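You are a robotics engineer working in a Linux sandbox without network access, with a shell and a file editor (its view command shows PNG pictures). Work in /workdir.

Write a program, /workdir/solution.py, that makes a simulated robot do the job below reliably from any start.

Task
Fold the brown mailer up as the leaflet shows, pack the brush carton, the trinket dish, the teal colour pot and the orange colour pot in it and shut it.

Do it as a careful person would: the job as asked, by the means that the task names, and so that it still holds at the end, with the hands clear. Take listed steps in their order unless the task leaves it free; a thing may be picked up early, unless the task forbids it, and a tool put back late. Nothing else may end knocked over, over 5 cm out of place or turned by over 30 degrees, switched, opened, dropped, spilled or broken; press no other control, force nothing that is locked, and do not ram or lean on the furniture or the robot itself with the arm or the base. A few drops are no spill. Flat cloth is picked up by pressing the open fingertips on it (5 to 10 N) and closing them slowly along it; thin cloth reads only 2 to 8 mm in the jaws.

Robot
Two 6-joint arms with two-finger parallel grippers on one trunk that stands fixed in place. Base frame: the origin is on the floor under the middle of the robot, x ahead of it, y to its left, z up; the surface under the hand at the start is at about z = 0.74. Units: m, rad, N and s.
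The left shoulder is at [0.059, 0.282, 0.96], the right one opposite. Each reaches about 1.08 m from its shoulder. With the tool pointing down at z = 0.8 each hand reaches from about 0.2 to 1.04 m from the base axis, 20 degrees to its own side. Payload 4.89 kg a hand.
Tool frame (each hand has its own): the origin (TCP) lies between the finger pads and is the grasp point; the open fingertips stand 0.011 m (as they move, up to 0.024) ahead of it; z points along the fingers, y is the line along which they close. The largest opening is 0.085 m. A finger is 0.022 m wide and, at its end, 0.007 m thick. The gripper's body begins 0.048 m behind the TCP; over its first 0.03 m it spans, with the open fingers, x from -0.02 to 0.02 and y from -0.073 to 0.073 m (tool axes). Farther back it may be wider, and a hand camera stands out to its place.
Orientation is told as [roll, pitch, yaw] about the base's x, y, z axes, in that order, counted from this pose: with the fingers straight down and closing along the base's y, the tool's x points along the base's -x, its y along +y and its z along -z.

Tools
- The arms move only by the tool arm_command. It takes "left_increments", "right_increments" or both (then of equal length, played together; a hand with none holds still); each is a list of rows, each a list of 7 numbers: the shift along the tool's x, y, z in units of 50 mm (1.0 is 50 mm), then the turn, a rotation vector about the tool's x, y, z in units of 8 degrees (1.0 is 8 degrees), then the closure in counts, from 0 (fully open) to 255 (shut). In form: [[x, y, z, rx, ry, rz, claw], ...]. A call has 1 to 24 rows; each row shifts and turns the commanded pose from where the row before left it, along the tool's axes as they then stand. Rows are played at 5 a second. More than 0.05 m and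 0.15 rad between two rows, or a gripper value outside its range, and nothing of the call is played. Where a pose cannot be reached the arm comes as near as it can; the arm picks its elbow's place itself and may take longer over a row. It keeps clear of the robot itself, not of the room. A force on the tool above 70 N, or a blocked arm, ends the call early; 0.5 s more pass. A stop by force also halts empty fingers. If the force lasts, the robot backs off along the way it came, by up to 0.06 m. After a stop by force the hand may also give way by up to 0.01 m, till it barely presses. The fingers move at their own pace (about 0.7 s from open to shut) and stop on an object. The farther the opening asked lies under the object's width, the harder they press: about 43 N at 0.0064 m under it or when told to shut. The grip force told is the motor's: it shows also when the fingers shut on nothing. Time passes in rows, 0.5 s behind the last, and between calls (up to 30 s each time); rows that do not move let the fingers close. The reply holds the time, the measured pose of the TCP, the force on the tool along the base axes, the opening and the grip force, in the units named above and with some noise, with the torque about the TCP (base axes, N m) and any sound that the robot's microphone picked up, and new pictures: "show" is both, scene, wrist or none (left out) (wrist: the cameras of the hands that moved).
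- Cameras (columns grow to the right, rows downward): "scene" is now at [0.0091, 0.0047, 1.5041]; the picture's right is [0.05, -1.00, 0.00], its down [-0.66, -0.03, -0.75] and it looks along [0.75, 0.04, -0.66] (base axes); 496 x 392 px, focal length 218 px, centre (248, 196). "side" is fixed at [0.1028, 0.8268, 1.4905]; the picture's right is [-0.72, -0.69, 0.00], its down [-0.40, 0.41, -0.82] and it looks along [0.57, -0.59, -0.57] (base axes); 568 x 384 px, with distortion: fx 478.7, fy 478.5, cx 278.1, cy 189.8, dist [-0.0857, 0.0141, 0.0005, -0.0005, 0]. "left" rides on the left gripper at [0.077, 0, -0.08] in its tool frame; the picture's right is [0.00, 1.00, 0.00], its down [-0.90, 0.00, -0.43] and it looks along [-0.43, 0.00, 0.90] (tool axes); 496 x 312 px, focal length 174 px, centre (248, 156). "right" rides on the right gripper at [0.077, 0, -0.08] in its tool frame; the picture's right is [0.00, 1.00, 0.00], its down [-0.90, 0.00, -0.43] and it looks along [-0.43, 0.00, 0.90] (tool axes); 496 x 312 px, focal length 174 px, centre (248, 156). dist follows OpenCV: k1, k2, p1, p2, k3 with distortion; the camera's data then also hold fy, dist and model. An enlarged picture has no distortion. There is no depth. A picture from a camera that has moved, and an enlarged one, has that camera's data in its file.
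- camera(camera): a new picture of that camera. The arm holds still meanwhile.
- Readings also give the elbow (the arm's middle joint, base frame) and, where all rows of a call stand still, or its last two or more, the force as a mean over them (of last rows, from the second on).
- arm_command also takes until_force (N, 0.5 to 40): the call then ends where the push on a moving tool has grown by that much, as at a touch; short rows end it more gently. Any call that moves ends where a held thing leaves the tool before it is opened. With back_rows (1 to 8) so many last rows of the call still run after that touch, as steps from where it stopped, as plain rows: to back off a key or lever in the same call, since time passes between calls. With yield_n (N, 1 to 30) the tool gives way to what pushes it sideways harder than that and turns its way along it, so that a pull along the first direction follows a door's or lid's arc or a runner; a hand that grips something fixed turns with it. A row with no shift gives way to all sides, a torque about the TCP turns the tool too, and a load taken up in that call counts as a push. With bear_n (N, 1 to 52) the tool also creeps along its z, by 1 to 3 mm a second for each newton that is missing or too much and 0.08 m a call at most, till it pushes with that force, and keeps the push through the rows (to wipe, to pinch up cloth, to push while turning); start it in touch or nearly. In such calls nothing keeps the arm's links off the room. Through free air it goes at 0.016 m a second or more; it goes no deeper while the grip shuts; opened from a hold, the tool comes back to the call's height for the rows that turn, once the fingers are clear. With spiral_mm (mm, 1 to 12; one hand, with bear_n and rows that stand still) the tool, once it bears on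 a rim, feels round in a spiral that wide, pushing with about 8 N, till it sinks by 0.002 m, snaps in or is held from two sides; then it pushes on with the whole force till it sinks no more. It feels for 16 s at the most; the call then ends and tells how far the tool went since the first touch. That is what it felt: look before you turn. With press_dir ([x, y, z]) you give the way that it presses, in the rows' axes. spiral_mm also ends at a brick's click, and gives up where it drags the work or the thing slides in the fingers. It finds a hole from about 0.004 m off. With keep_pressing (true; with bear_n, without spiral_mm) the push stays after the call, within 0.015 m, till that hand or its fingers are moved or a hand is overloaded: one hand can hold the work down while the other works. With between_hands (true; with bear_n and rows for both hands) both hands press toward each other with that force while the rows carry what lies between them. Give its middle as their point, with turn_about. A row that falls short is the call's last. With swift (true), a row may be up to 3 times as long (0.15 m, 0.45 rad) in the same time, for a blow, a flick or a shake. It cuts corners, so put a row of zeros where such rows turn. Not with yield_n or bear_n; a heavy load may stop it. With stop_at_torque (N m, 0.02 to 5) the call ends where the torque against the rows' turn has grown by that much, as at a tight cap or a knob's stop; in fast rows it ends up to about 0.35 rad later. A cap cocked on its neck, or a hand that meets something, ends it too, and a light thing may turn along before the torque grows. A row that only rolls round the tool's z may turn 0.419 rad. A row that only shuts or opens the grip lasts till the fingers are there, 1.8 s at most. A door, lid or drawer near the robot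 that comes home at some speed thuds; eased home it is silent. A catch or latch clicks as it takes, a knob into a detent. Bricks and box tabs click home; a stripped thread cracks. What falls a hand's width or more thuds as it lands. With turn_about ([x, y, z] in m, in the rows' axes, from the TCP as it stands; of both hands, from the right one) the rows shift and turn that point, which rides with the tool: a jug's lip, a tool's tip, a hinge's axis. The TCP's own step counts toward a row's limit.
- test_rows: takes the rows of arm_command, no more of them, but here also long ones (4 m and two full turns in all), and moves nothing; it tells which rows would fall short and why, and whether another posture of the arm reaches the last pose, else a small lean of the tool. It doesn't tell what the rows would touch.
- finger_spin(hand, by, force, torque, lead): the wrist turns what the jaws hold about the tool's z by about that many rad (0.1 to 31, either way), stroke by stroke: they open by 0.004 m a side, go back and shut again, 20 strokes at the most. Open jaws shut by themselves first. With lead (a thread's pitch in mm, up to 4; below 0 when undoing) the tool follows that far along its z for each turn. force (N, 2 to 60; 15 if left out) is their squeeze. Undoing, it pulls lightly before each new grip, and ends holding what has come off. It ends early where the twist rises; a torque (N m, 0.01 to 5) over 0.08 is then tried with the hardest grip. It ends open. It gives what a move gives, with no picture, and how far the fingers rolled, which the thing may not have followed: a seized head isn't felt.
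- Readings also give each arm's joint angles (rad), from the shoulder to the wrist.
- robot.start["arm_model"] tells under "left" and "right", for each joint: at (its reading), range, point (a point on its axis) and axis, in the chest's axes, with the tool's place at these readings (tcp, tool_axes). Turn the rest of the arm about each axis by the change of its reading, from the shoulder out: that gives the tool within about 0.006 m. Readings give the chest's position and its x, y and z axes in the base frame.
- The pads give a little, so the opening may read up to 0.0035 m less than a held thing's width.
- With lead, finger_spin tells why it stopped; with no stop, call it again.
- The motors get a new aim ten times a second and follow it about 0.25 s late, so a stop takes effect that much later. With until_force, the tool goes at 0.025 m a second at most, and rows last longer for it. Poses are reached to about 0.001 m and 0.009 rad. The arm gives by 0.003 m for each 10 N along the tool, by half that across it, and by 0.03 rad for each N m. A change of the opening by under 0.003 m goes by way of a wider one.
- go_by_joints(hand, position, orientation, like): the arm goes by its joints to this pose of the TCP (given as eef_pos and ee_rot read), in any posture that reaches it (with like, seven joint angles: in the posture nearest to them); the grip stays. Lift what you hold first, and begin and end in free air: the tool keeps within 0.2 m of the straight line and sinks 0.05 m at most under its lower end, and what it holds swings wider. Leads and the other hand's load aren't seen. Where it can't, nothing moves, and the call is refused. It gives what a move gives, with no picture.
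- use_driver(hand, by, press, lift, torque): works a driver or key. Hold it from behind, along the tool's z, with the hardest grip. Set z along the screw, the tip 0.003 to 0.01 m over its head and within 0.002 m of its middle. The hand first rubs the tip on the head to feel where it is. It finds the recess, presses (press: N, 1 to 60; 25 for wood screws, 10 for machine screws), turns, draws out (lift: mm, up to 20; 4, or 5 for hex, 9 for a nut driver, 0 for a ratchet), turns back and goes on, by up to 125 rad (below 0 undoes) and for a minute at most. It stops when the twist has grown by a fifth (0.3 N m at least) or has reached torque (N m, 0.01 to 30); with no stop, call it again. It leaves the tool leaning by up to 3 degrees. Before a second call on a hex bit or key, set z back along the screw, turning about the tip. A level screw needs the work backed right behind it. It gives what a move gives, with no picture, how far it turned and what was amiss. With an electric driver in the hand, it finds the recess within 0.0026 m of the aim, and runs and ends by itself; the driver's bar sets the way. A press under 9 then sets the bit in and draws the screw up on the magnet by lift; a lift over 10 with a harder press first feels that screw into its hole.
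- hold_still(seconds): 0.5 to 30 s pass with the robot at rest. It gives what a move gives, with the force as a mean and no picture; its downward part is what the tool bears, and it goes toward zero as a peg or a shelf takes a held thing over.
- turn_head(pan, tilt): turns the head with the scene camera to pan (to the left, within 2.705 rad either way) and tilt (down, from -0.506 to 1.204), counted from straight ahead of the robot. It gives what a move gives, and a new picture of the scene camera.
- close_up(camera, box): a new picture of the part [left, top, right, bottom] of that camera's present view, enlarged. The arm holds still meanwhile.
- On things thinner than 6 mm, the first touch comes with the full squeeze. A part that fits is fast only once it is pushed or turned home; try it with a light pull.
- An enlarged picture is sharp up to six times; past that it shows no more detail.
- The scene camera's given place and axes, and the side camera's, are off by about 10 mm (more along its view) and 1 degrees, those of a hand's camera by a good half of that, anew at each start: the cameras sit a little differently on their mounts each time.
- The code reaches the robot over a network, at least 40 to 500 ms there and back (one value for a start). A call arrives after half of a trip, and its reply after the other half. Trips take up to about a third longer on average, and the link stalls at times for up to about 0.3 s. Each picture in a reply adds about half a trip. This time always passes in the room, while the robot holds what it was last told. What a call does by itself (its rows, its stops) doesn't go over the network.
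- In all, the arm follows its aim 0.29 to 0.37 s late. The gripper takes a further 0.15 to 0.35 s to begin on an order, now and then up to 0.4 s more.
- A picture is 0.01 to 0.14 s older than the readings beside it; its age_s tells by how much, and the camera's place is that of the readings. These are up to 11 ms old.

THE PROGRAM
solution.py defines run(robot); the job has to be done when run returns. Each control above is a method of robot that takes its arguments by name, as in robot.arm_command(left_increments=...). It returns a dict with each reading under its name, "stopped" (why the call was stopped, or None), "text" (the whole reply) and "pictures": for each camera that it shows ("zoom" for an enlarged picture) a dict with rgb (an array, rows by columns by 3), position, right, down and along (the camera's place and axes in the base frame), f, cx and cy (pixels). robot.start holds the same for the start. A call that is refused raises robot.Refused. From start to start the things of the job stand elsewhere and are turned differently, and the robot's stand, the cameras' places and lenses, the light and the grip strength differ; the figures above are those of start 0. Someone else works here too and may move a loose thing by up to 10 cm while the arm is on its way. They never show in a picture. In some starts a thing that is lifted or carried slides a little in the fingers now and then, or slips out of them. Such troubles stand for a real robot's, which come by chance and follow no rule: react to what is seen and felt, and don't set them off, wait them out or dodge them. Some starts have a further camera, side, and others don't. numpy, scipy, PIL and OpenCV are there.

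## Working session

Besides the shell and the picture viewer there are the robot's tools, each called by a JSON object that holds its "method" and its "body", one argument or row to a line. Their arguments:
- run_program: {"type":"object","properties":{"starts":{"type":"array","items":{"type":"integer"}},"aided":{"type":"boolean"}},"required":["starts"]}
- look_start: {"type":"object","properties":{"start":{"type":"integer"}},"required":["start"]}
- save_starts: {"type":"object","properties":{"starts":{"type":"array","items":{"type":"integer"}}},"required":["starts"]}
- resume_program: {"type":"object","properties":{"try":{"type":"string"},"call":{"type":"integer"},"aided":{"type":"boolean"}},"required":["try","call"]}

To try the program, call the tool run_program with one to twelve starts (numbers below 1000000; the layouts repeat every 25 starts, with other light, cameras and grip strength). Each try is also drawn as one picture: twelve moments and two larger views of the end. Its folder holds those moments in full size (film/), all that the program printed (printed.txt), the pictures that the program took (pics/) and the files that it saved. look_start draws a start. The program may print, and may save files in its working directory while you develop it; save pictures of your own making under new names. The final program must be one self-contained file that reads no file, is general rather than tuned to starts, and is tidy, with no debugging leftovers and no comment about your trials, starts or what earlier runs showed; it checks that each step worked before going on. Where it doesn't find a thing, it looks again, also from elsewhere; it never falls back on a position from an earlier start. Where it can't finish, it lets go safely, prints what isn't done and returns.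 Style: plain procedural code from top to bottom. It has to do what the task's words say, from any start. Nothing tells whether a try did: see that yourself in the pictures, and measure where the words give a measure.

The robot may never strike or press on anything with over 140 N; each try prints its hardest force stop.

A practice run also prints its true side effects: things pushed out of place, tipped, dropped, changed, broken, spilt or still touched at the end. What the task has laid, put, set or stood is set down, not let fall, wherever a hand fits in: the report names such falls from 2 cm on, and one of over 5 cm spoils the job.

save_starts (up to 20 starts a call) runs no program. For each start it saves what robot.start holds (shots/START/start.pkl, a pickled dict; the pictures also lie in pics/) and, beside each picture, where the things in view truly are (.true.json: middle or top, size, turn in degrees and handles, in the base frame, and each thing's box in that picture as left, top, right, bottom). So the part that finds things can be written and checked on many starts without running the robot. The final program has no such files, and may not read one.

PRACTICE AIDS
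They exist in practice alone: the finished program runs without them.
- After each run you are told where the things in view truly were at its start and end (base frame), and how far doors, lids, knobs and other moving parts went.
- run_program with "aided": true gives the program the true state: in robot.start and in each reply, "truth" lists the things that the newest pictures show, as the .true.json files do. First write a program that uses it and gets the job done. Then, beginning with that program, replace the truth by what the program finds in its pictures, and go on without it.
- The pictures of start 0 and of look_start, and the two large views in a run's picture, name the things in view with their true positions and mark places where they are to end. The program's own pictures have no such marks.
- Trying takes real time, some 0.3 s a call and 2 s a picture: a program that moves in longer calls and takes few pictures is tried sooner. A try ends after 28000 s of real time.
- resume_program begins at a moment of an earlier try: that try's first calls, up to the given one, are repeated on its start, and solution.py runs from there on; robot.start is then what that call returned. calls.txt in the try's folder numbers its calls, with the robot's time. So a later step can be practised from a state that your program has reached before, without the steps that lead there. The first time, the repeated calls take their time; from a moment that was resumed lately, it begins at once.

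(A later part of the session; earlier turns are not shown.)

{"method": "run_program", "body": {
  "starts": [70,95,46,178,181,186,188,176,189,192]
}}

```text
start 70: the program ran to its end; ended at 1479 s after 947 calls; force stops 0; side effects: none; picture: runs/101_start70/film.png
truly, at the start (base frame, m): brown mailer middle [0.87, -0.004, 0.741], turned 61.0 degrees; brush carton middle [0.856, 0.34, 0.749], turned 159.0 degrees; brown mailer inside top [0.867, -0.002, 0.742], turned 61.0 degrees; trinket dish middle [0.82, 0.246, 0.75], turned 45.0 degrees; colour pot middle [1.019, -0.293, 0.75], turned 148.0 degrees; colour pot middle [0.952, -0.299, 0.75], turned -118.0 degrees; brown mailer tuck flap middle [0.658, 0.116, 0.741], turned to -0.0 degrees (shut 90.0, open 0.0); brown mailer lid middle [0.727, 0.077, 0.741], turned to -0.0 degrees (shut 90.0, open 0.0); brown mailer right lid wing middle [0.775, 0.167, 0.741], turned to 0.0 degrees (shut 90.0, open 0.0); brown mailer left lid wing middle [0.674, -0.011, 0.741], turned to 0.0 degrees (shut 90.0, open 0.0); brown mailer left inner wall middle [0.783, -0.157, 0.741], turned to 0.0 degrees (shut 90.0, open 0.0); pouring collar middle [0.79, -0.45, 0.746], turned -90.0 degrees
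truly, at the end (base frame, m): brown mailer middle [0.74, 0.053, 0.741], turned -89.0 degrees; brush carton middle [0.856, 0.34, 0.749], turned 159.0 degrees; brown mailer inside top [0.744, 0.053, 0.742], turned -89.0 degrees; trinket dish middle [0.746, 0.32, 0.75], turned 44.0 degrees; colour pot middle [1.107, -0.299, 0.75], turned 151.0 degrees; colour pot middle [0.952, -0.299, 0.75], turned -118.0 degrees; letter d block middle [0.78, 0.505, 0.76], turned 94.0 degrees; pouring collar middle [0.79, -0.45, 0.746], turned -90.0 degrees; plaster cup model middle [0.785, -0.545, 0.766], turned -90.0 degrees; letter e block middle [0.78, 0.555, 0.76], turned -93.0 degrees; letter h block middle [0.78, 0.605, 0.76], turned -87.0 degrees; letter a block middle [0.84, 0.505, 0.76], turned -85.0 degrees; brown mailer left front ear middle [0.705, 0.141, 0.768], turned to 89.5 degrees (shut 90.0, open 0.0); brown mailer left wall top middle [0.739, 0.142, 0.795], turned to 87.9 degrees (shut 90.0, open 0.0); letter a block middle [0.78, 0.655, 0.76], turned -94.0 degrees; foot ring middle [0.79, -0.63, 0.745], turned -90.0 degrees
truly, parts that move: brown mailer tuck flap turns from 90 (shut) to 0 (open) degrees: -0 at the start, -0 to 0.2 on the way, 0.1 at the end; brown mailer lid turns from 90 (shut) to 0 (open) degrees: -0 at the start, -0.2 to 2.7 on the way, 0.3 at the end; brown mailer right lid wing turns from 90 (shut) to 0 (open) degrees: 0 at the start, 0 to 8.8 on the way, 8.8 at the end; brown mailer left lid wing turns from 90 (shut) to 0 (open) degrees: 0 at the start, -0.3 to 1.1 on the way, 0.8 at the end; brown mailer left inner wall turns from 90 (shut) to 0 (open) degrees: 0 at the start, 0 to 105.8 on the way, 91.3 at the end; brown mailer back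 wall turns from 90 (shut) to 0 (open) degrees: -0 at the start, -0.2 to 155.2 on the way, 85.6 at the end; brown mailer left back ear turns from 90 (shut) to 0 (open) degrees: 0 at the start, -39.3 to 163.3 on the way, 89.5 at the end; brown mailer right back ear turns from 90 (shut) to 0 (open) degrees: 0 at the start, -39.3 to 154.7 on the way, 89.5 at the end
pack: the teal pot cannot be gripped where it is
pack: the teal pot is not in the box
pack: the teal pot is not in the box
pack: the teal pot is not in the box
pack: the teal pot is not in the box
Not done: pack teal pot; pack orange pot; pack brush carton; pack trinket dish; fold wing left; fold wing right; fold tuck flap; shut lid; press lid; step aside

start 95: the program ran to its end; ended at 241 s after 163 calls; force stops 0; side effects: none; picture: runs/101_start95/film.png
truly, at the start (base frame, m): brown mailer middle [0.87, -0.004, 0.741], turned 61.0 degrees; brush carton middle [0.856, 0.34, 0.749], turned 159.0 degrees; brown mailer inside top [0.867, -0.002, 0.742], turned 61.0 degrees; trinket dish middle [0.82, 0.246, 0.75], turned 45.0 degrees; colour pot middle [1.019, -0.293, 0.75], turned 148.0 degrees; colour pot middle [0.952, -0.299, 0.75], turned -118.0 degrees; brown mailer tuck flap middle [0.658, 0.116, 0.741], turned to -0.0 degrees (shut 90.0, open 0.0); brown mailer lid middle [0.727, 0.077, 0.741], turned to -0.0 degrees (shut 90.0, open 0.0); brown mailer right lid wing middle [0.775, 0.167, 0.741], turned to 0.0 degrees (shut 90.0, open 0.0); brown mailer left lid wing middle [0.674, -0.011, 0.741], turned to 0.0 degrees (shut 90.0, open 0.0); brown mailer back wall middle [0.798, 0.037, 0.741], turned to -0.0 degrees (shut 90.0, open 0.0); brown mailer right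 back ear middle [0.855, 0.134, 0.741], turned to 0.0 degrees (shut 90.0, open 0.0); brown mailer left back ear middle [0.744, -0.062, 0.741], turned to 0.0 degrees (shut 90.0, open 0.0); brown mailer left inner wall middle [0.783, -0.157, 0.741], turned to 0.0 degrees (shut 90.0, open 0.0); brown mailer left wall top middle [0.798, -0.132, 0.741], turned to 0.0 degrees (shut 90.0, open 0.0); brown mailer left outer wall middle [0.812, -0.107, 0.741], turned to -0.0 degrees (shut 90.0, open 0.0)
truly, at the end (base frame, m): brown mailer middle [0.87, -0.004, 0.741], turned 61.0 degrees; brush carton middle [0.856, 0.34, 0.749], turned 159.0 degrees; brown mailer inside top [0.867, -0.002, 0.742], turned 61.0 degrees; trinket dish middle [0.82, 0.246, 0.75], turned 45.0 degrees; colour pot middle [1.019, -0.293, 0.75], turned 148.0 degrees; colour pot middle [0.952, -0.299, 0.75], turned -118.0 degrees; letter d block middle [0.78, 0.505, 0.76], turned 94.0 degrees; pouring collar middle [0.79, -0.45, 0.746], turned -90.0 degrees; plaster cup model middle [0.785, -0.545, 0.766], turned -90.0 degrees; letter e block middle [0.78, 0.555, 0.76], turned -93.0 degrees; letter h block middle [0.78, 0.605, 0.76], turned -87.0 degrees; letter a block middle [0.84, 0.505, 0.76], turned -85.0 degrees; letter a block middle [0.78, 0.655, 0.76], turned -94.0 degrees; letter m block middle [0.84, 0.555, 0.76], turned -92.0 degrees; foot ring middle [0.79, -0.63, 0.745], turned -90.0 degrees; brown mailer tuck flap middle [0.658, 0.116, 0.741], turned to -0.0 degrees (shut 90.0, open 0.0)
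truly, parts that move: brown mailer tuck flap turns from 90 (shut) to 0 (open) degrees: -0 at the start, -0 to -0 on the way, -0 at the end; brown mailer lid turns from 90 (shut) to 0 (open) degrees: -0 at the start, -0 to -0 on the way, -0 at the end; brown mailer right lid wing turns from 90 (shut) to 0 (open) degrees: 0 at the start, 0 to 0 on the way, 0 at the end; brown mailer left lid wing turns from 90 (shut) to 0 (open) degrees: 0 at the start, 0 to 0 on the way, 0 at the end; brown mailer back wall turns from 90 (shut) to 0 (open) degrees: -0 at the start, -0 to -0 on the way, -0 at the end; brown mailer right back ear turns from 90 (shut) to 0 (open) degrees: 0 at the start, 0 to 0 on the way, 0 at the end; brown mailer left back ear turns from 90 (shut) to 0 (open) degrees: 0 at the start, 0 to 0 on the way, 0 at the end; brown mailer left inner wall turns from 90 (shut) to 0 (open) degrees: 0 at the start, 0 to 0 on the way, 0 at the end
take_stock: not in sight: orange pot
take_stock: not in sight: orange pot
take_stock: not in sight: orange pot
take_stock: not in sight: orange pot
take_stock: not in sight: orange pot
Not done: take stock; make room; bring home; raise front wall; fold back wall; fold ears right; fold ears left; fold side left; fold side right; pack teal pot; pack orange pot; pack brush carton; pack trinket dish; fold wing left; fold wing right; fold tuck flap; shut lid; press lid; step aside

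start 46: the program ran to its end; ended at 1101 s after 637 calls; force stops 0; side effects: none; picture: runs/101_start46/film.png
truly, at the start (base frame, m): brown mailer middle [0.859, 0.003, 0.741], turned 103.0 degrees; brush carton middle [0.8, 0.269, 0.749], turned 176.0 degrees; brown mailer inside top [0.855, 0.003, 0.742], turned 103.0 degrees; trinket dish middle [0.937, 0.274, 0.75], turned 105.0 degrees; colour pot middle [0.95, -0.322, 0.75], turned 138.0 degrees; colour pot middle [0.876, -0.314, 0.75], turned 176.0 degrees; brown mailer tuck flap middle [0.621, -0.051, 0.741], turned to -0.0 degrees (shut 90.0, open 0.0); brown mailer left lid wing middle [0.719, -0.134, 0.741], turned to 0.0 degrees (shut 90.0, open 0.0); brown mailer right lid wing middle [0.673, 0.066, 0.741], turned to 0.0 degrees (shut 90.0, open 0.0); brown mailer right back ear middle [0.754, 0.095, 0.741], turned to 0.0 degrees (shut 90.0, open 0.0); brown mailer lid middle [0.698, -0.034, 0.741], turned to -0.0 degrees (shut 90.0, open 0.0); letter d block middle [0.73, 0.455, 0.76], turned 94.0 degrees
truly, at the end (base frame, m): brown mailer middle [0.714, -0.03, 0.741], turned -90.0 degrees; brush carton middle [0.748, -0.011, 0.751], turned 90.0 degrees; brown mailer inside top [0.718, -0.03, 0.742], turned -90.0 degrees; trinket dish middle [0.701, -0.013, 0.752], turned 109.0 degrees; colour pot middle [0.736, -0.079, 0.752], turned 137.0 degrees; colour pot middle [0.695, -0.08, 0.752], turned 175.0 degrees; letter d block middle [0.73, 0.455, 0.76], turned 94.0 degrees; letter e block middle [0.73, 0.505, 0.76], turned -93.0 degrees; pouring collar middle [0.74, -0.5, 0.746], turned -90.0 degrees; letter h block middle [0.73, 0.555, 0.76], turned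 -87.0 degrees; plaster cup model middle [0.735, -0.595, 0.766], turned -90.0 degrees; letter a block middle [0.73, 0.605, 0.76], turned -94.0 degrees; letter a block middle [0.79, 0.455, 0.76], turned -85.0 degrees; letter m block middle [0.79, 0.505, 0.76], turned -92.0 degrees; type tray middle [0.76, 0.555, 0.745], turned -90.0 degrees; letter k block middle [0.79, 0.555, 0.76], turned -86.0 degrees
truly, parts that move: brown mailer tuck flap turns from 90 (shut) to 0 (open) degrees: -0 at the start, -0 to 110.3 on the way, 90.5 at the end; brown mailer left lid wing turns from 90 (shut) to 0 (open) degrees: 0 at the start, 0 to 163.6 on the way, 93.7 at the end; brown mailer right lid wing turns from 90 (shut) to 0 (open) degrees: 0 at the start, -0.3 to 159.7 on the way, 92.2 at the end; brown mailer right back ear turns from 90 (shut) to 0 (open) degrees: 0 at the start, -39.2 to 164 on the way, 89.5 at the end; brown mailer lid turns from 90 (shut) to 0 (open) degrees: -0 at the start, -7.7 to 88.8 on the way, 88.8 at the end; brown mailer back wall turns from 90 (shut) to 0 (open) degrees: -0 at the start, -0.1 to 155.2 on the way, 91.4 at the end; brown mailer left back ear turns from 90 (shut) to 0 (open) degrees: 0 at the start, -39.2 to 163.9 on the way, 89.5 at the end; brown mailer right outer wall turns from 90 (shut) to 0 (open) degrees: -0 at the start, -0.1 to 91.3 on the way, 89.5 at the end
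pack: what the hand held has slipped out
The mailer is folded, packed and shut.

start 178: the program ran to its end; ended at 981 s after 590 calls; force stops 0; side effects: none; picture: runs/101_start178/film.png
truly, at the start (base frame, m): brown mailer middle [0.86, -0.097, 0.741], turned 88.0 degrees; brush carton middle [0.964, 0.169, 0.749], turned 20.0 degrees; brown mailer inside top [0.856, -0.097, 0.742], turned 88.0 degrees; trinket dish middle [0.889, 0.25, 0.75], turned -95.0 degrees; colour pot middle [1.023, -0.34, 0.75], turned -57.0 degrees; colour pot middle [0.831, -0.352, 0.75], turned 15.0 degrees; brown mailer left lid wing middle [0.69, -0.193, 0.741], turned to 0.0 degrees (shut 90.0, open 0.0); brown mailer tuck flap middle [0.617, -0.088, 0.741], turned to -0.0 degrees (shut 90.0, open 0.0); brown mailer left back ear middle [0.775, -0.207, 0.741], turned to 0.0 degrees (shut 90.0, open 0.0); brown mailer lid middle [0.695, -0.091, 0.741], turned to -0.0 degrees (shut 90.0, open 0.0); brown mailer right lid wing middle [0.697, 0.012, 0.741], turned to 0.0 degrees (shut 90.0, open 0.0); brown mailer back wall middle [0.777, -0.094, 0.741], turned to -0.0 degrees (shut 90.0, open 0.0); brown mailer left inner wall middle [0.854, -0.273, 0.741], turned to 0.0 degrees (shut 90.0, open 0.0); brown mailer left wall top middle [0.855, -0.244, 0.741], turned to 0.0 degrees (shut 90.0, open 0.0); brown mailer left outer wall middle [0.856, -0.215, 0.741], turned to -0.0 degrees (shut 90.0, open 0.0); pouring collar middle [0.74, -0.55, 0.746], turned -90.0 degrees
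truly, at the end (base frame, m): brown mailer middle [0.709, -0.038, 0.741], turned -88.0 degrees; brush carton middle [0.742, -0.017, 0.751], turned -89.0 degrees; brown mailer inside top [0.713, -0.038, 0.742], turned -88.0 degrees; trinket dish middle [0.696, -0.021, 0.752], turned -48.0 degrees; colour pot middle [0.731, -0.087, 0.752], turned -56.0 degrees; colour pot middle [0.691, -0.09, 0.752], turned 16.0 degrees; letter d block middle [0.73, 0.405, 0.76], turned 94.0 degrees; letter e block middle [0.73, 0.455, 0.76], turned -93.0 degrees; letter h block middle [0.73, 0.505, 0.76], turned -87.0 degrees; letter a block middle [0.73, 0.555, 0.76], turned -94.0 degrees; pouring collar middle [0.74, -0.55, 0.746], turned -90.0 degrees; type tray middle [0.76, 0.505, 0.745], turned -90.0 degrees; letter a block middle [0.79, 0.405, 0.76], turned -85.0 degrees; letter m block middle [0.79, 0.455, 0.76], turned -92.0 degrees; letter k block middle [0.79, 0.505, 0.76], turned -86.0 degrees; plaster cup model middle [0.735, -0.645, 0.766], turned -90.0 degrees
truly, parts that move: brown mailer left lid wing turns from 90 (shut) to 0 (open) degrees: 0 at the start, -0.3 to 165 on the way, 95.2 at the end; brown mailer tuck flap turns from 90 (shut) to 0 (open) degrees: -0 at the start, -0 to 108.3 on the way, 89.6 at the end; brown mailer left back ear turns from 90 (shut) to 0 (open) degrees: 0 at the start, -37.3 to 162.6 on the way, 89.5 at the end; brown mailer lid turns from 90 (shut) to 0 (open) degrees: -0 at the start, -8.4 to 89.8 on the way, 89.8 at the end; brown mailer right lid wing turns from 90 (shut) to 0 (open) degrees: 0 at the start, 0 to 167.5 on the way, 96.7 at the end; brown mailer back wall turns from 90 (shut) to 0 (open) degrees: -0 at the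 start, -0.2 to 154.8 on the way, 91.4 at the end; brown mailer left inner wall turns from 90 (shut) to 0 (open) degrees: 0 at the start, 0 to 107.9 on the way, 91.4 at the end; brown mailer left wall top turns from 90 (shut) to 0 (open) degrees: 0 at the start, 0 to 100.5 on the way, 87.8 at the end
The mailer is folded, packed and shut.

start 181: the program ran to its end; ended at 945 s after 636 calls; force stops 0; side effects: none; picture: runs/101_start181/film.png
truly, at the start (base frame, m): brown mailer middle [0.814, -0.205, 0.741], turned 14.0 degrees; brush carton middle [0.745, 0.205, 0.749], turned 146.0 degrees; brown mailer inside top [0.813, -0.201, 0.742], turned 14.0 degrees; trinket dish middle [0.987, 0.154, 0.75], turned -74.0 degrees; colour pot middle [0.956, -0.345, 0.75], turned 148.0 degrees; colour pot middle [0.767, -0.437, 0.75], turned -58.0 degrees; brown mailer left front ear middle [0.723, -0.311, 0.741], turned to -0.0 degrees (shut 90.0, open 0.0); brown mailer left inner wall middle [0.643, -0.247, 0.741], turned to -0.0 degrees (shut 90.0, open 0.0); brown mailer left wall top middle [0.671, -0.24, 0.741], turned to -0.0 degrees (shut 90.0, open 0.0); pouring collar middle [0.74, -0.55, 0.746], turned -90.0 degrees; brown mailer left outer wall middle [0.699, -0.233, 0.741], turned to -0.0 degrees (shut 90.0, open 0.0); brown mailer tuck flap middle [0.756, 0.031, 0.741], turned to -0.0 degrees (shut 90.0, open 0.0); plaster cup model middle [0.735, -0.645, 0.766], turned -90.0 degrees; brown mailer left lid wing middle [0.674, -0.068, 0.741], turned to 0.0 degrees (shut 90.0, open 0.0); mould key middle [0.835, -0.523, 0.748], turned -90.0 degrees; brown mailer front wall middle [0.833, -0.286, 0.741], turned to 0.0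 degrees (shut 90.0, open 0.0)
truly, at the end (base frame, m): brown mailer middle [0.714, -0.038, 0.741], turned -87.0 degrees; brush carton middle [0.747, -0.015, 0.751], turned 92.0 degrees; brown mailer inside top [0.718, -0.038, 0.742], turned -87.0 degrees; trinket dish middle [0.7, -0.021, 0.752], turned -70.0 degrees; colour pot middle [0.737, -0.086, 0.752], turned 151.0 degrees; colour pot middle [0.695, -0.088, 0.752], turned -56.0 degrees; letter d block middle [0.73, 0.405, 0.76], turned 94.0 degrees; letter e block middle [0.73, 0.455, 0.76], turned -93.0 degrees; letter h block middle [0.73, 0.505, 0.76], turned -87.0 degrees; letter a block middle [0.73, 0.555, 0.76], turned -94.0 degrees; pouring collar middle [0.74, -0.55, 0.746], turned -90.0 degrees; type tray middle [0.76, 0.505, 0.745], turned -90.0 degrees; letter a block middle [0.79, 0.405, 0.76], turned -85.0 degrees; letter m block middle [0.79, 0.455, 0.76], turned -92.0 degrees; letter k block middle [0.79, 0.505, 0.76], turned -86.0 degrees; plaster cup model middle [0.735, -0.645, 0.766], turned -90.0 degrees
truly, parts that move: brown mailer left front ear turns from 90 (shut) to 0 (open) degrees: -0 at the start, -43.4 to 165 on the way, 89.5 at the end; brown mailer left inner wall turns from 90 (shut) to 0 (open) degrees: -0 at the start, -0 to 105.8 on the way, 92.5 at the end; brown mailer left wall top turns from 90 (shut) to 0 (open) degrees: -0 at the start, -0 to 89.9 on the way, 86.7 at the end; brown mailer left outer wall turns from 90 (shut) to 0 (open) degrees: -0 at the start, -0.2 to 92.4 on the way, 89.5 at the end; brown mailer tuck flap turns from 90 (shut) to 0 (open) degrees: -0 at the start, -0 to 116.6 on the way, 90.1 at the end; brown mailer left lid wing turns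 from 90 (shut) to 0 (open) degrees: 0 at the start, -0.4 to 160.3 on the way, 92.1 at the end; brown mailer front wall turns from 90 (shut) to 0 (open) degrees: 0 at the start, 0 to 156.5 on the way, 86 at the end; brown mailer left back ear turns from 90 (shut) to 0 (open) degrees: 0 at the start, -43.4 to 164 on the way, 89.5 at the end
The mailer is folded, packed and shut.

start 186: the program ran to its end; ended at 1069 s after 633 calls; force stops 0; side effects: none; picture: runs/101_start186/film.png
truly, at the start (base frame, m): brown mailer middle [0.8, 0.021, 0.741], turned 144.0 degrees; brush carton middle [0.977, 0.278, 0.749], turned -171.0 degrees; brown mailer inside top [0.797, 0.018, 0.742], turned 144.0 degrees; trinket dish middle [0.871, 0.229, 0.75], turned -143.0 degrees; colour pot middle [0.865, -0.387, 0.75], turned 134.0 degrees; colour pot middle [0.893, -0.287, 0.75], turned -119.0 degrees; brown mailer tuck flap middle [0.656, -0.176, 0.741], turned to -0.0 degrees (shut 90.0, open 0.0); brown mailer left lid wing middle [0.785, -0.174, 0.741], turned to 0.0 degrees (shut 90.0, open 0.0); brown mailer lid middle [0.703, -0.112, 0.741], turned to -0.0 degrees (shut 90.0, open 0.0); brown mailer right lid wing middle [0.619, -0.053, 0.741], turned to 0.0 degrees (shut 90.0, open 0.0); brown mailer right inner wall middle [0.657, 0.125, 0.741], turned to 0.0 degrees (shut 90.0, open 0.0); brown mailer left back ear middle [0.843, -0.111, 0.741], turned to 0.0 degrees (shut 90.0, open 0.0); brown mailer back wall middle [0.751, -0.046, 0.741], turned to -0.0 degrees (shut 90.0, open 0.0); pouring collar middle [0.74, -0.5, 0.746], turned -90.0 degrees; brown mailer right wall top middle [0.681, 0.108, 0.741], turned to -0.0 degrees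 (shut 90.0, open 0.0); mould key middle [0.835, -0.473, 0.748], turned -90.0 degrees
truly, at the end (base frame, m): brown mailer middle [0.709, -0.028, 0.741], turned -89.0 degrees; brush carton middle [0.743, -0.007, 0.751], turned 91.0 degrees; brown mailer inside top [0.713, -0.028, 0.742], turned -89.0 degrees; trinket dish middle [0.697, -0.01, 0.752], turned -143.0 degrees; colour pot middle [0.732, -0.077, 0.752], turned 135.0 degrees; colour pot middle [0.69, -0.079, 0.752], turned -120.0 degrees; letter d block middle [0.73, 0.455, 0.76], turned 94.0 degrees; letter e block middle [0.73, 0.505, 0.76], turned -93.0 degrees; pouring collar middle [0.74, -0.5, 0.746], turned -90.0 degrees; letter h block middle [0.73, 0.555, 0.76], turned -87.0 degrees; plaster cup model middle [0.735, -0.595, 0.766], turned -90.0 degrees; letter a block middle [0.73, 0.605, 0.76], turned -94.0 degrees; letter a block middle [0.79, 0.455, 0.76], turned -85.0 degrees; letter m block middle [0.79, 0.505, 0.76], turned -92.0 degrees; type tray middle [0.76, 0.555, 0.745], turned -90.0 degrees; letter k block middle [0.79, 0.555, 0.76], turned -86.0 degrees
truly, parts that move: brown mailer tuck flap turns from 90 (shut) to 0 (open) degrees: -0 at the start, -0 to 115.3 on the way, 89.2 at the end; brown mailer left lid wing turns from 90 (shut) to 0 (open) degrees: 0 at the start, 0 to 164.1 on the way, 94.6 at the end; brown mailer lid turns from 90 (shut) to 0 (open) degrees: -0 at the start, -8.6 to 90.1 on the way, 90.1 at the end; brown mailer right lid wing turns from 90 (shut) to 0 (open) degrees: 0 at the start, -0.3 to 165.7 on the way, 96.5 at the end; brown mailer right inner wall turns from 90 (shut) to 0 (open) degrees: 0 at the start, 0 to 105.5 on the way, 91.6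 at the end; brown mailer left back ear turns from 90 (shut) to 0 (open) degrees: 0 at the start, -44.4 to 167 on the way, 89.5 at the end; brown mailer back wall turns from 90 (shut) to 0 (open) degrees: -0 at the start, -0.2 to 156.4 on the way, 90.6 at the end; brown mailer right wall top turns from 90 (shut) to 0 (open) degrees: -0 at the start, -0 to 101.7 on the way, 87.7 at the end
The mailer is folded, packed and shut.

start 188: the program ran to its end; ended at 893 s after 629 calls; force stops 0; side effects: none; picture: runs/101_start188/film.png
truly, at the start (base frame, m): brown mailer middle [0.889, -0.032, 0.741], turned 69.0 degrees; brush carton middle [0.787, 0.274, 0.749], turned 131.0 degrees; brown mailer inside top [0.885, -0.031, 0.742], turned 69.0 degrees; trinket dish middle [0.914, 0.277, 0.75], turned 149.0 degrees; colour pot middle [0.807, -0.336, 0.75], turned 6.0 degrees; colour pot middle [0.818, -0.268, 0.75], turned 56.0 degrees; brown mailer tuck flap middle [0.661, 0.054, 0.741], turned to -0.0 degrees (shut 90.0, open 0.0); pouring collar middle [0.69, -0.45, 0.746], turned -90.0 degrees; brown mailer right lid wing middle [0.769, 0.123, 0.741], turned to 0.0 degrees (shut 90.0, open 0.0); mould key middle [0.785, -0.423, 0.748], turned -90.0 degrees; brown mailer left inner wall middle [0.826, -0.197, 0.741], turned to 0.0 degrees (shut 90.0, open 0.0); brown mailer lid middle [0.735, 0.026, 0.741], turned to -0.0 degrees (shut 90.0, open 0.0); brown mailer left back ear middle [0.773, -0.109, 0.741], turned to 0.0 degrees (shut 90.0, open 0.0); brown mailer left lid wing middle [0.696, -0.069, 0.741], turned to 0.0 degrees (shut 90.0, open 0.0); brown mailer left wall top middle [0.837, -0.17, 0.741], turned to 0.0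 degrees (shut 90.0, open 0.0); mould key middle [0.84, -0.418, 0.748], turned -90.0 degrees
truly, at the end (base frame, m): brown mailer middle [0.662, -0.002, 0.741], turned -91.0 degrees; brush carton middle [0.694, 0.021, 0.751], turned 91.0 degrees; brown mailer inside top [0.666, -0.002, 0.742], turned -91.0 degrees; trinket dish middle [0.65, 0.017, 0.752], turned 147.0 degrees; colour pot middle [0.683, -0.048, 0.752], turned 5.0 degrees; colour pot middle [0.641, -0.049, 0.752], turned 57.0 degrees; letter d block middle [0.68, 0.505, 0.76], turned 94.0 degrees; pouring collar middle [0.69, -0.45, 0.746], turned -90.0 degrees; plaster cup model middle [0.685, -0.545, 0.766], turned -90.0 degrees; letter e block middle [0.68, 0.555, 0.76], turned -93.0 degrees; letter h block middle [0.68, 0.605, 0.76], turned -87.0 degrees; letter a block middle [0.74, 0.505, 0.76], turned -85.0 degrees; letter m block middle [0.74, 0.555, 0.76], turned -92.0 degrees; foot ring middle [0.69, -0.63, 0.745], turned -90.0 degrees; type tray middle [0.71, 0.605, 0.745], turned -90.0 degrees; letter a block middle [0.68, 0.655, 0.76], turned -94.0 degrees
truly, parts that move: brown mailer tuck flap turns from 90 (shut) to 0 (open) degrees: -0 at the start, -0 to 106.7 on the way, 90.7 at the end; brown mailer right lid wing turns from 90 (shut) to 0 (open) degrees: 0 at the start, 0 to 166.1 on the way, 95.4 at the end; brown mailer left inner wall turns from 90 (shut) to 0 (open) degrees: 0 at the start, 0 to 92.6 on the way, 91.6 at the end; brown mailer lid turns from 90 (shut) to 0 (open) degrees: -0 at the start, -9 to 88.6 on the way, 88.6 at the end; brown mailer left back ear turns from 90 (shut) to 0 (open) degrees: 0 at the start, -39.3 to 161 on the way, 89.5 at the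 end; brown mailer left lid wing turns from 90 (shut) to 0 (open) degrees: 0 at the start, -0.4 to 163.4 on the way, 93.7 at the end; brown mailer left wall top turns from 90 (shut) to 0 (open) degrees: 0 at the start, 0 to 100.1 on the way, 87.6 at the end; brown mailer back wall turns from 90 (shut) to 0 (open) degrees: -0 at the start, -0.2 to 155.2 on the way, 91.4 at the end
The mailer is folded, packed and shut.

start 176: the program ran to its end; ended at 853 s after 574 calls; force stops 0; side effects: none; picture: runs/101_start176/film.png
truly, at the start (base frame, m): brown mailer middle [0.758, -0.063, 0.741], turned -76.0 degrees; brush carton middle [0.841, 0.243, 0.749], turned 179.0 degrees; brown mailer inside top [0.761, -0.062, 0.742], turned -76.0 degrees; trinket dish middle [0.878, 0.331, 0.75], turned 77.0 degrees; colour pot middle [0.698, -0.293, 0.75], turned -100.0 degrees; colour pot middle [0.974, -0.205, 0.75], turned 141.0 degrees; brown mailer right front ear middle [0.706, -0.192, 0.741], turned to -0.0 degrees (shut 90.0, open 0.0); brown mailer front wall middle [0.677, -0.083, 0.741], turned to 0.0 degrees (shut 90.0, open 0.0); brown mailer left inner wall middle [0.715, 0.108, 0.741], turned to 0.0 degrees (shut 90.0, open 0.0); brown mailer right outer wall middle [0.786, -0.177, 0.741], turned to -0.0 degrees (shut 90.0, open 0.0); brown mailer right wall top middle [0.793, -0.206, 0.741], turned to 0.0 degrees (shut 90.0, open 0.0); brown mailer right inner wall middle [0.8, -0.234, 0.741], turned to 0.0 degrees (shut 90.0, open 0.0); brown mailer left wall top middle [0.722, 0.08, 0.741], turned to 0.0 degrees (shut 90.0, open 0.0); brown mailer left front ear middle [0.651, 0.027, 0.741], turned to -0.0 degrees (shut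 90.0, open 0.0); brown mailer left outer wall middle [0.729, 0.052, 0.741], turned to -0.0 degrees (shut 90.0, open 0.0); pouring collar middle [0.69, -0.45, 0.746], turned -90.0 degrees
truly, at the end (base frame, m): brown mailer middle [0.661, 0.0, 0.741], turned -90.0 degrees; brush carton middle [0.695, 0.02, 0.751], turned 90.0 degrees; brown mailer inside top [0.665, 0.0, 0.742], turned -90.0 degrees; trinket dish middle [0.646, 0.017, 0.752], turned 75.0 degrees; colour pot middle [0.683, -0.047, 0.752], turned -106.0 degrees; colour pot middle [0.643, -0.051, 0.752], turned 141.0 degrees; letter d block middle [0.68, 0.505, 0.76], turned 94.0 degrees; pouring collar middle [0.69, -0.45, 0.746], turned -90.0 degrees; plaster cup model middle [0.685, -0.545, 0.766], turned -90.0 degrees; letter e block middle [0.68, 0.555, 0.76], turned -93.0 degrees; letter h block middle [0.68, 0.605, 0.76], turned -87.0 degrees; letter a block middle [0.74, 0.505, 0.76], turned -85.0 degrees; letter m block middle [0.74, 0.555, 0.76], turned -92.0 degrees; foot ring middle [0.69, -0.63, 0.745], turned -90.0 degrees; type tray middle [0.71, 0.605, 0.745], turned -90.0 degrees; letter a block middle [0.68, 0.655, 0.76], turned -94.0 degrees
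truly, parts that move: brown mailer right front ear turns from 90 (shut) to 0 (open) degrees: -0 at the start, -44.8 to 172 on the way, 89.5 at the end; brown mailer front wall turns from 90 (shut) to 0 (open) degrees: 0 at the start, 0 to 156.9 on the way, 85.7 at the end; brown mailer left inner wall turns from 90 (shut) to 0 (open) degrees: 0 at the start, 0 to 96.8 on the way, 91.5 at the end; brown mailer right outer wall turns from 90 (shut) to 0 (open) degrees: -0 at the start, -0.2 to 90.8 on the way, 89.5 at the end; brown mailer right wall top turns from 90 (shut) to 0 (open) degrees: 0 at the start, 0 to 102.5 on the way, 87.8 at the end; brown mailer right inner wall turns from 90 (shut) to 0 (open) degrees: 0 at the start, 0 to 93.9 on the way, 91.4 at the end; brown mailer left wall top turns from 90 (shut) to 0 (open) degrees: 0 at the start, 0 to 100.7 on the way, 87.7 at the end; brown mailer left front ear turns from 90 (shut) to 0 (open) degrees: -0 at the start, -44.8 to 166.2 on the way, 89.7 at the end
The mailer is folded, packed and shut.

start 189: the program ran to its end; ended at 859 s after 598 calls; force stops 0; side effects: none; picture: runs/101_start189/film.png
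truly, at the start (base frame, m): brown mailer middle [0.78, 0.056, 0.741], turned -125.0 degrees; brush carton middle [0.736, 0.318, 0.749], turned -109.0 degrees; brown mailer inside top [0.783, 0.054, 0.742], turned -125.0 degrees; trinket dish middle [0.903, 0.287, 0.75], turned 160.0 degrees; colour pot middle [0.731, -0.207, 0.75], turned -135.0 degrees; colour pot middle [0.925, -0.235, 0.75], turned 27.0 degrees; brown mailer left front ear middle [0.779, 0.195, 0.741], turned to -0.0 degrees (shut 90.0, open 0.0); brass thumb nut middle [0.83, 0.465, 0.746], turned -90.0 degrees; letter d block middle [0.68, 0.555, 0.76], turned 94.0 degrees; letter a block middle [0.74, 0.555, 0.76], turned -85.0 degrees; brown mailer left inner wall middle [0.882, 0.199, 0.741], turned to 0.0 degrees (shut 90.0, open 0.0); brown mailer left wall top middle [0.865, 0.176, 0.741], turned to 0.0 degrees (shut 90.0, open 0.0); brown mailer front wall middle [0.712, 0.104, 0.741], turned to 0.0 degrees (shut 90.0, open 0.0); brown mailer left outer wall middle [0.848, 0.152, 0.741], turned to -0.0 degrees (shut 90.0, open 0.0); letter e block middle [0.68, 0.605, 0.76], turned -93.0 degrees; letter m block middle [0.74, 0.605, 0.76], turned -92.0 degrees
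truly, at the end (base frame, m): brown mailer middle [0.666, 0.022, 0.741], turned -88.0 degrees; brush carton middle [0.701, 0.045, 0.751], turned 92.0 degrees; brown mailer inside top [0.67, 0.022, 0.742], turned -88.0 degrees; trinket dish middle [0.653, 0.04, 0.752], turned 162.0 degrees; colour pot middle [0.69, -0.024, 0.752], turned -132.0 degrees; colour pot middle [0.647, -0.028, 0.752], turned 29.0 degrees; plaster cup model middle [0.685, -0.495, 0.766], turned -90.0 degrees; pouring collar middle [0.69, -0.4, 0.746], turned -90.0 degrees; letter d block middle [0.68, 0.555, 0.76], turned 94.0 degrees; letter e block middle [0.68, 0.605, 0.76], turned -93.0 degrees; foot ring middle [0.69, -0.58, 0.745], turned -90.0 degrees; letter a block middle [0.74, 0.555, 0.76], turned -85.0 degrees; letter h block middle [0.68, 0.655, 0.76], turned -87.0 degrees; letter m block middle [0.74, 0.605, 0.76], turned -92.0 degrees; mould key middle [0.785, -0.373, 0.748], turned -90.0 degrees; type tray middle [0.71, 0.655, 0.745], turned -90.0 degrees
truly, parts that move: brown mailer left front ear turns from 90 (shut) to 0 (open) degrees: -0 at the start, -35.9 to 165.1 on the way, 89.5 at the end; brown mailer left inner wall turns from 90 (shut) to 0 (open) degrees: 0 at the start, 0 to 107.1 on the way, 90.9 at the end; brown mailer left wall top turns from 90 (shut) to 0 (open) degrees: 0 at the start, 0 to 98.7 on the way, 88.4 at the end; brown mailer front wall turns from 90 (shut) to 0 (open) degrees: 0 at the start, 0 to 154.8 on the way, 85.9 at the end; brown mailer left outer wall turns from 90 (shut) to 0 (open) degrees: -0 at the start, -0.2 to 92 on the way, 89.5 at the end; brown mailer right outer wall turns from 90 (shut) to 0 (open) degrees: 0 at the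 start, -0.1 to 90.8 on the way, 89.5 at the end; brown mailer right wall top turns from 90 (shut) to 0 (open) degrees: 0 at the start, 0 to 100.7 on the way, 88.2 at the end; brown mailer right front ear turns from 90 (shut) to 0 (open) degrees: -0 at the start, -35.9 to 165.7 on the way, 89.5 at the end
The mailer is folded, packed and shut.

start 192: the program ran to its end; ended at 891 s after 616 calls; force stops 0; side effects: none; picture: runs/101_start192/film.png
truly, at the start (base frame, m): brown mailer middle [0.787, -0.039, 0.741], turned -58.0 degrees; brush carton middle [0.737, 0.28, 0.749], turned 47.0 degrees; brown mailer inside top [0.791, -0.037, 0.742], turned -58.0 degrees; trinket dish middle [0.874, 0.232, 0.75], turned 171.0 degrees; colour pot middle [0.82, -0.278, 0.75], turned -50.0 degrees; colour pot middle [0.684, -0.228, 0.75], turned -68.0 degrees; brown mailer left inner wall middle [0.694, 0.111, 0.741], turned to 0.0 degrees (shut 90.0, open 0.0); brown mailer left wall top middle [0.71, 0.087, 0.741], turned to 0.0 degrees (shut 90.0, open 0.0); pouring collar middle [0.69, -0.45, 0.746], turned -90.0 degrees; brown mailer left outer wall middle [0.725, 0.062, 0.741], turned to -0.0 degrees (shut 90.0, open 0.0); brown mailer left front ear middle [0.658, 0.014, 0.741], turned to -0.0 degrees (shut 90.0, open 0.0); brown mailer right front ear middle [0.778, -0.178, 0.741], turned to -0.0 degrees (shut 90.0, open 0.0); brown mailer front wall middle [0.717, -0.082, 0.741], turned to 0.0 degrees (shut 90.0, open 0.0); brown mailer left back ear middle [0.797, 0.1, 0.741], turned to 0.0 degrees (shut 90.0, open 0.0); letter d block middle [0.68, 0.505, 0.76], turned 94.0 degrees; mould key middle [0.785, -0.423, 0.748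], turned -90.0 degrees
truly, at the end (base frame, m): brown mailer middle [0.66, -0.002, 0.741], turned -91.0 degrees; brush carton middle [0.694, 0.018, 0.751], turned -91.0 degrees; brown mailer inside top [0.664, -0.002, 0.742], turned -91.0 degrees; trinket dish middle [0.647, 0.016, 0.752], turned 171.0 degrees; colour pot middle [0.682, -0.051, 0.752], turned -50.0 degrees; colour pot middle [0.638, -0.051, 0.752], turned -67.0 degrees; letter d block middle [0.68, 0.505, 0.76], turned 94.0 degrees; pouring collar middle [0.69, -0.45, 0.746], turned -90.0 degrees; plaster cup model middle [0.685, -0.545, 0.766], turned -90.0 degrees; letter e block middle [0.68, 0.555, 0.76], turned -93.0 degrees; letter a block middle [0.74, 0.505, 0.76], turned -85.0 degrees; letter h block middle [0.68, 0.605, 0.76], turned -87.0 degrees; letter m block middle [0.74, 0.555, 0.76], turned -92.0 degrees; type tray middle [0.71, 0.605, 0.745], turned -90.0 degrees; foot ring middle [0.69, -0.63, 0.745], turned -90.0 degrees; letter a block middle [0.68, 0.655, 0.76], turned -94.0 degrees
truly, parts that move: brown mailer left inner wall turns from 90 (shut) to 0 (open) degrees: 0 at the start, 0 to 92.5 on the way, 91.1 at the end; brown mailer left wall top turns from 90 (shut) to 0 (open) degrees: 0 at the start, 0 to 101.1 on the way, 88.1 at the end; brown mailer left outer wall turns from 90 (shut) to 0 (open) degrees: -0 at the start, -0.2 to 91.9 on the way, 89.5 at the end; brown mailer left front ear turns from 90 (shut) to 0 (open) degrees: -0 at the start, -43 to 165.2 on the way, 89.5 at the end; brown mailer right front ear turns from 90 (shut) to 0 (open) degrees: -0 at the start, -43 to 165.6 on the way, 89.5 at the end; brown mailer front wall turns from 90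 (shut) to 0 (open) degrees: 0 at the start, 0 to 156.4 on the way, 85.9 at the end; brown mailer left back ear turns from 90 (shut) to 0 (open) degrees: 0 at the start, -40.3 to 163.8 on the way, 89.5 at the end; brown mailer back wall turns from 90 (shut) to 0 (open) degrees: -0 at the start, -0.1 to 155.5 on the way, 91.4 at the end
The mailer is folded, packed and shut.
```

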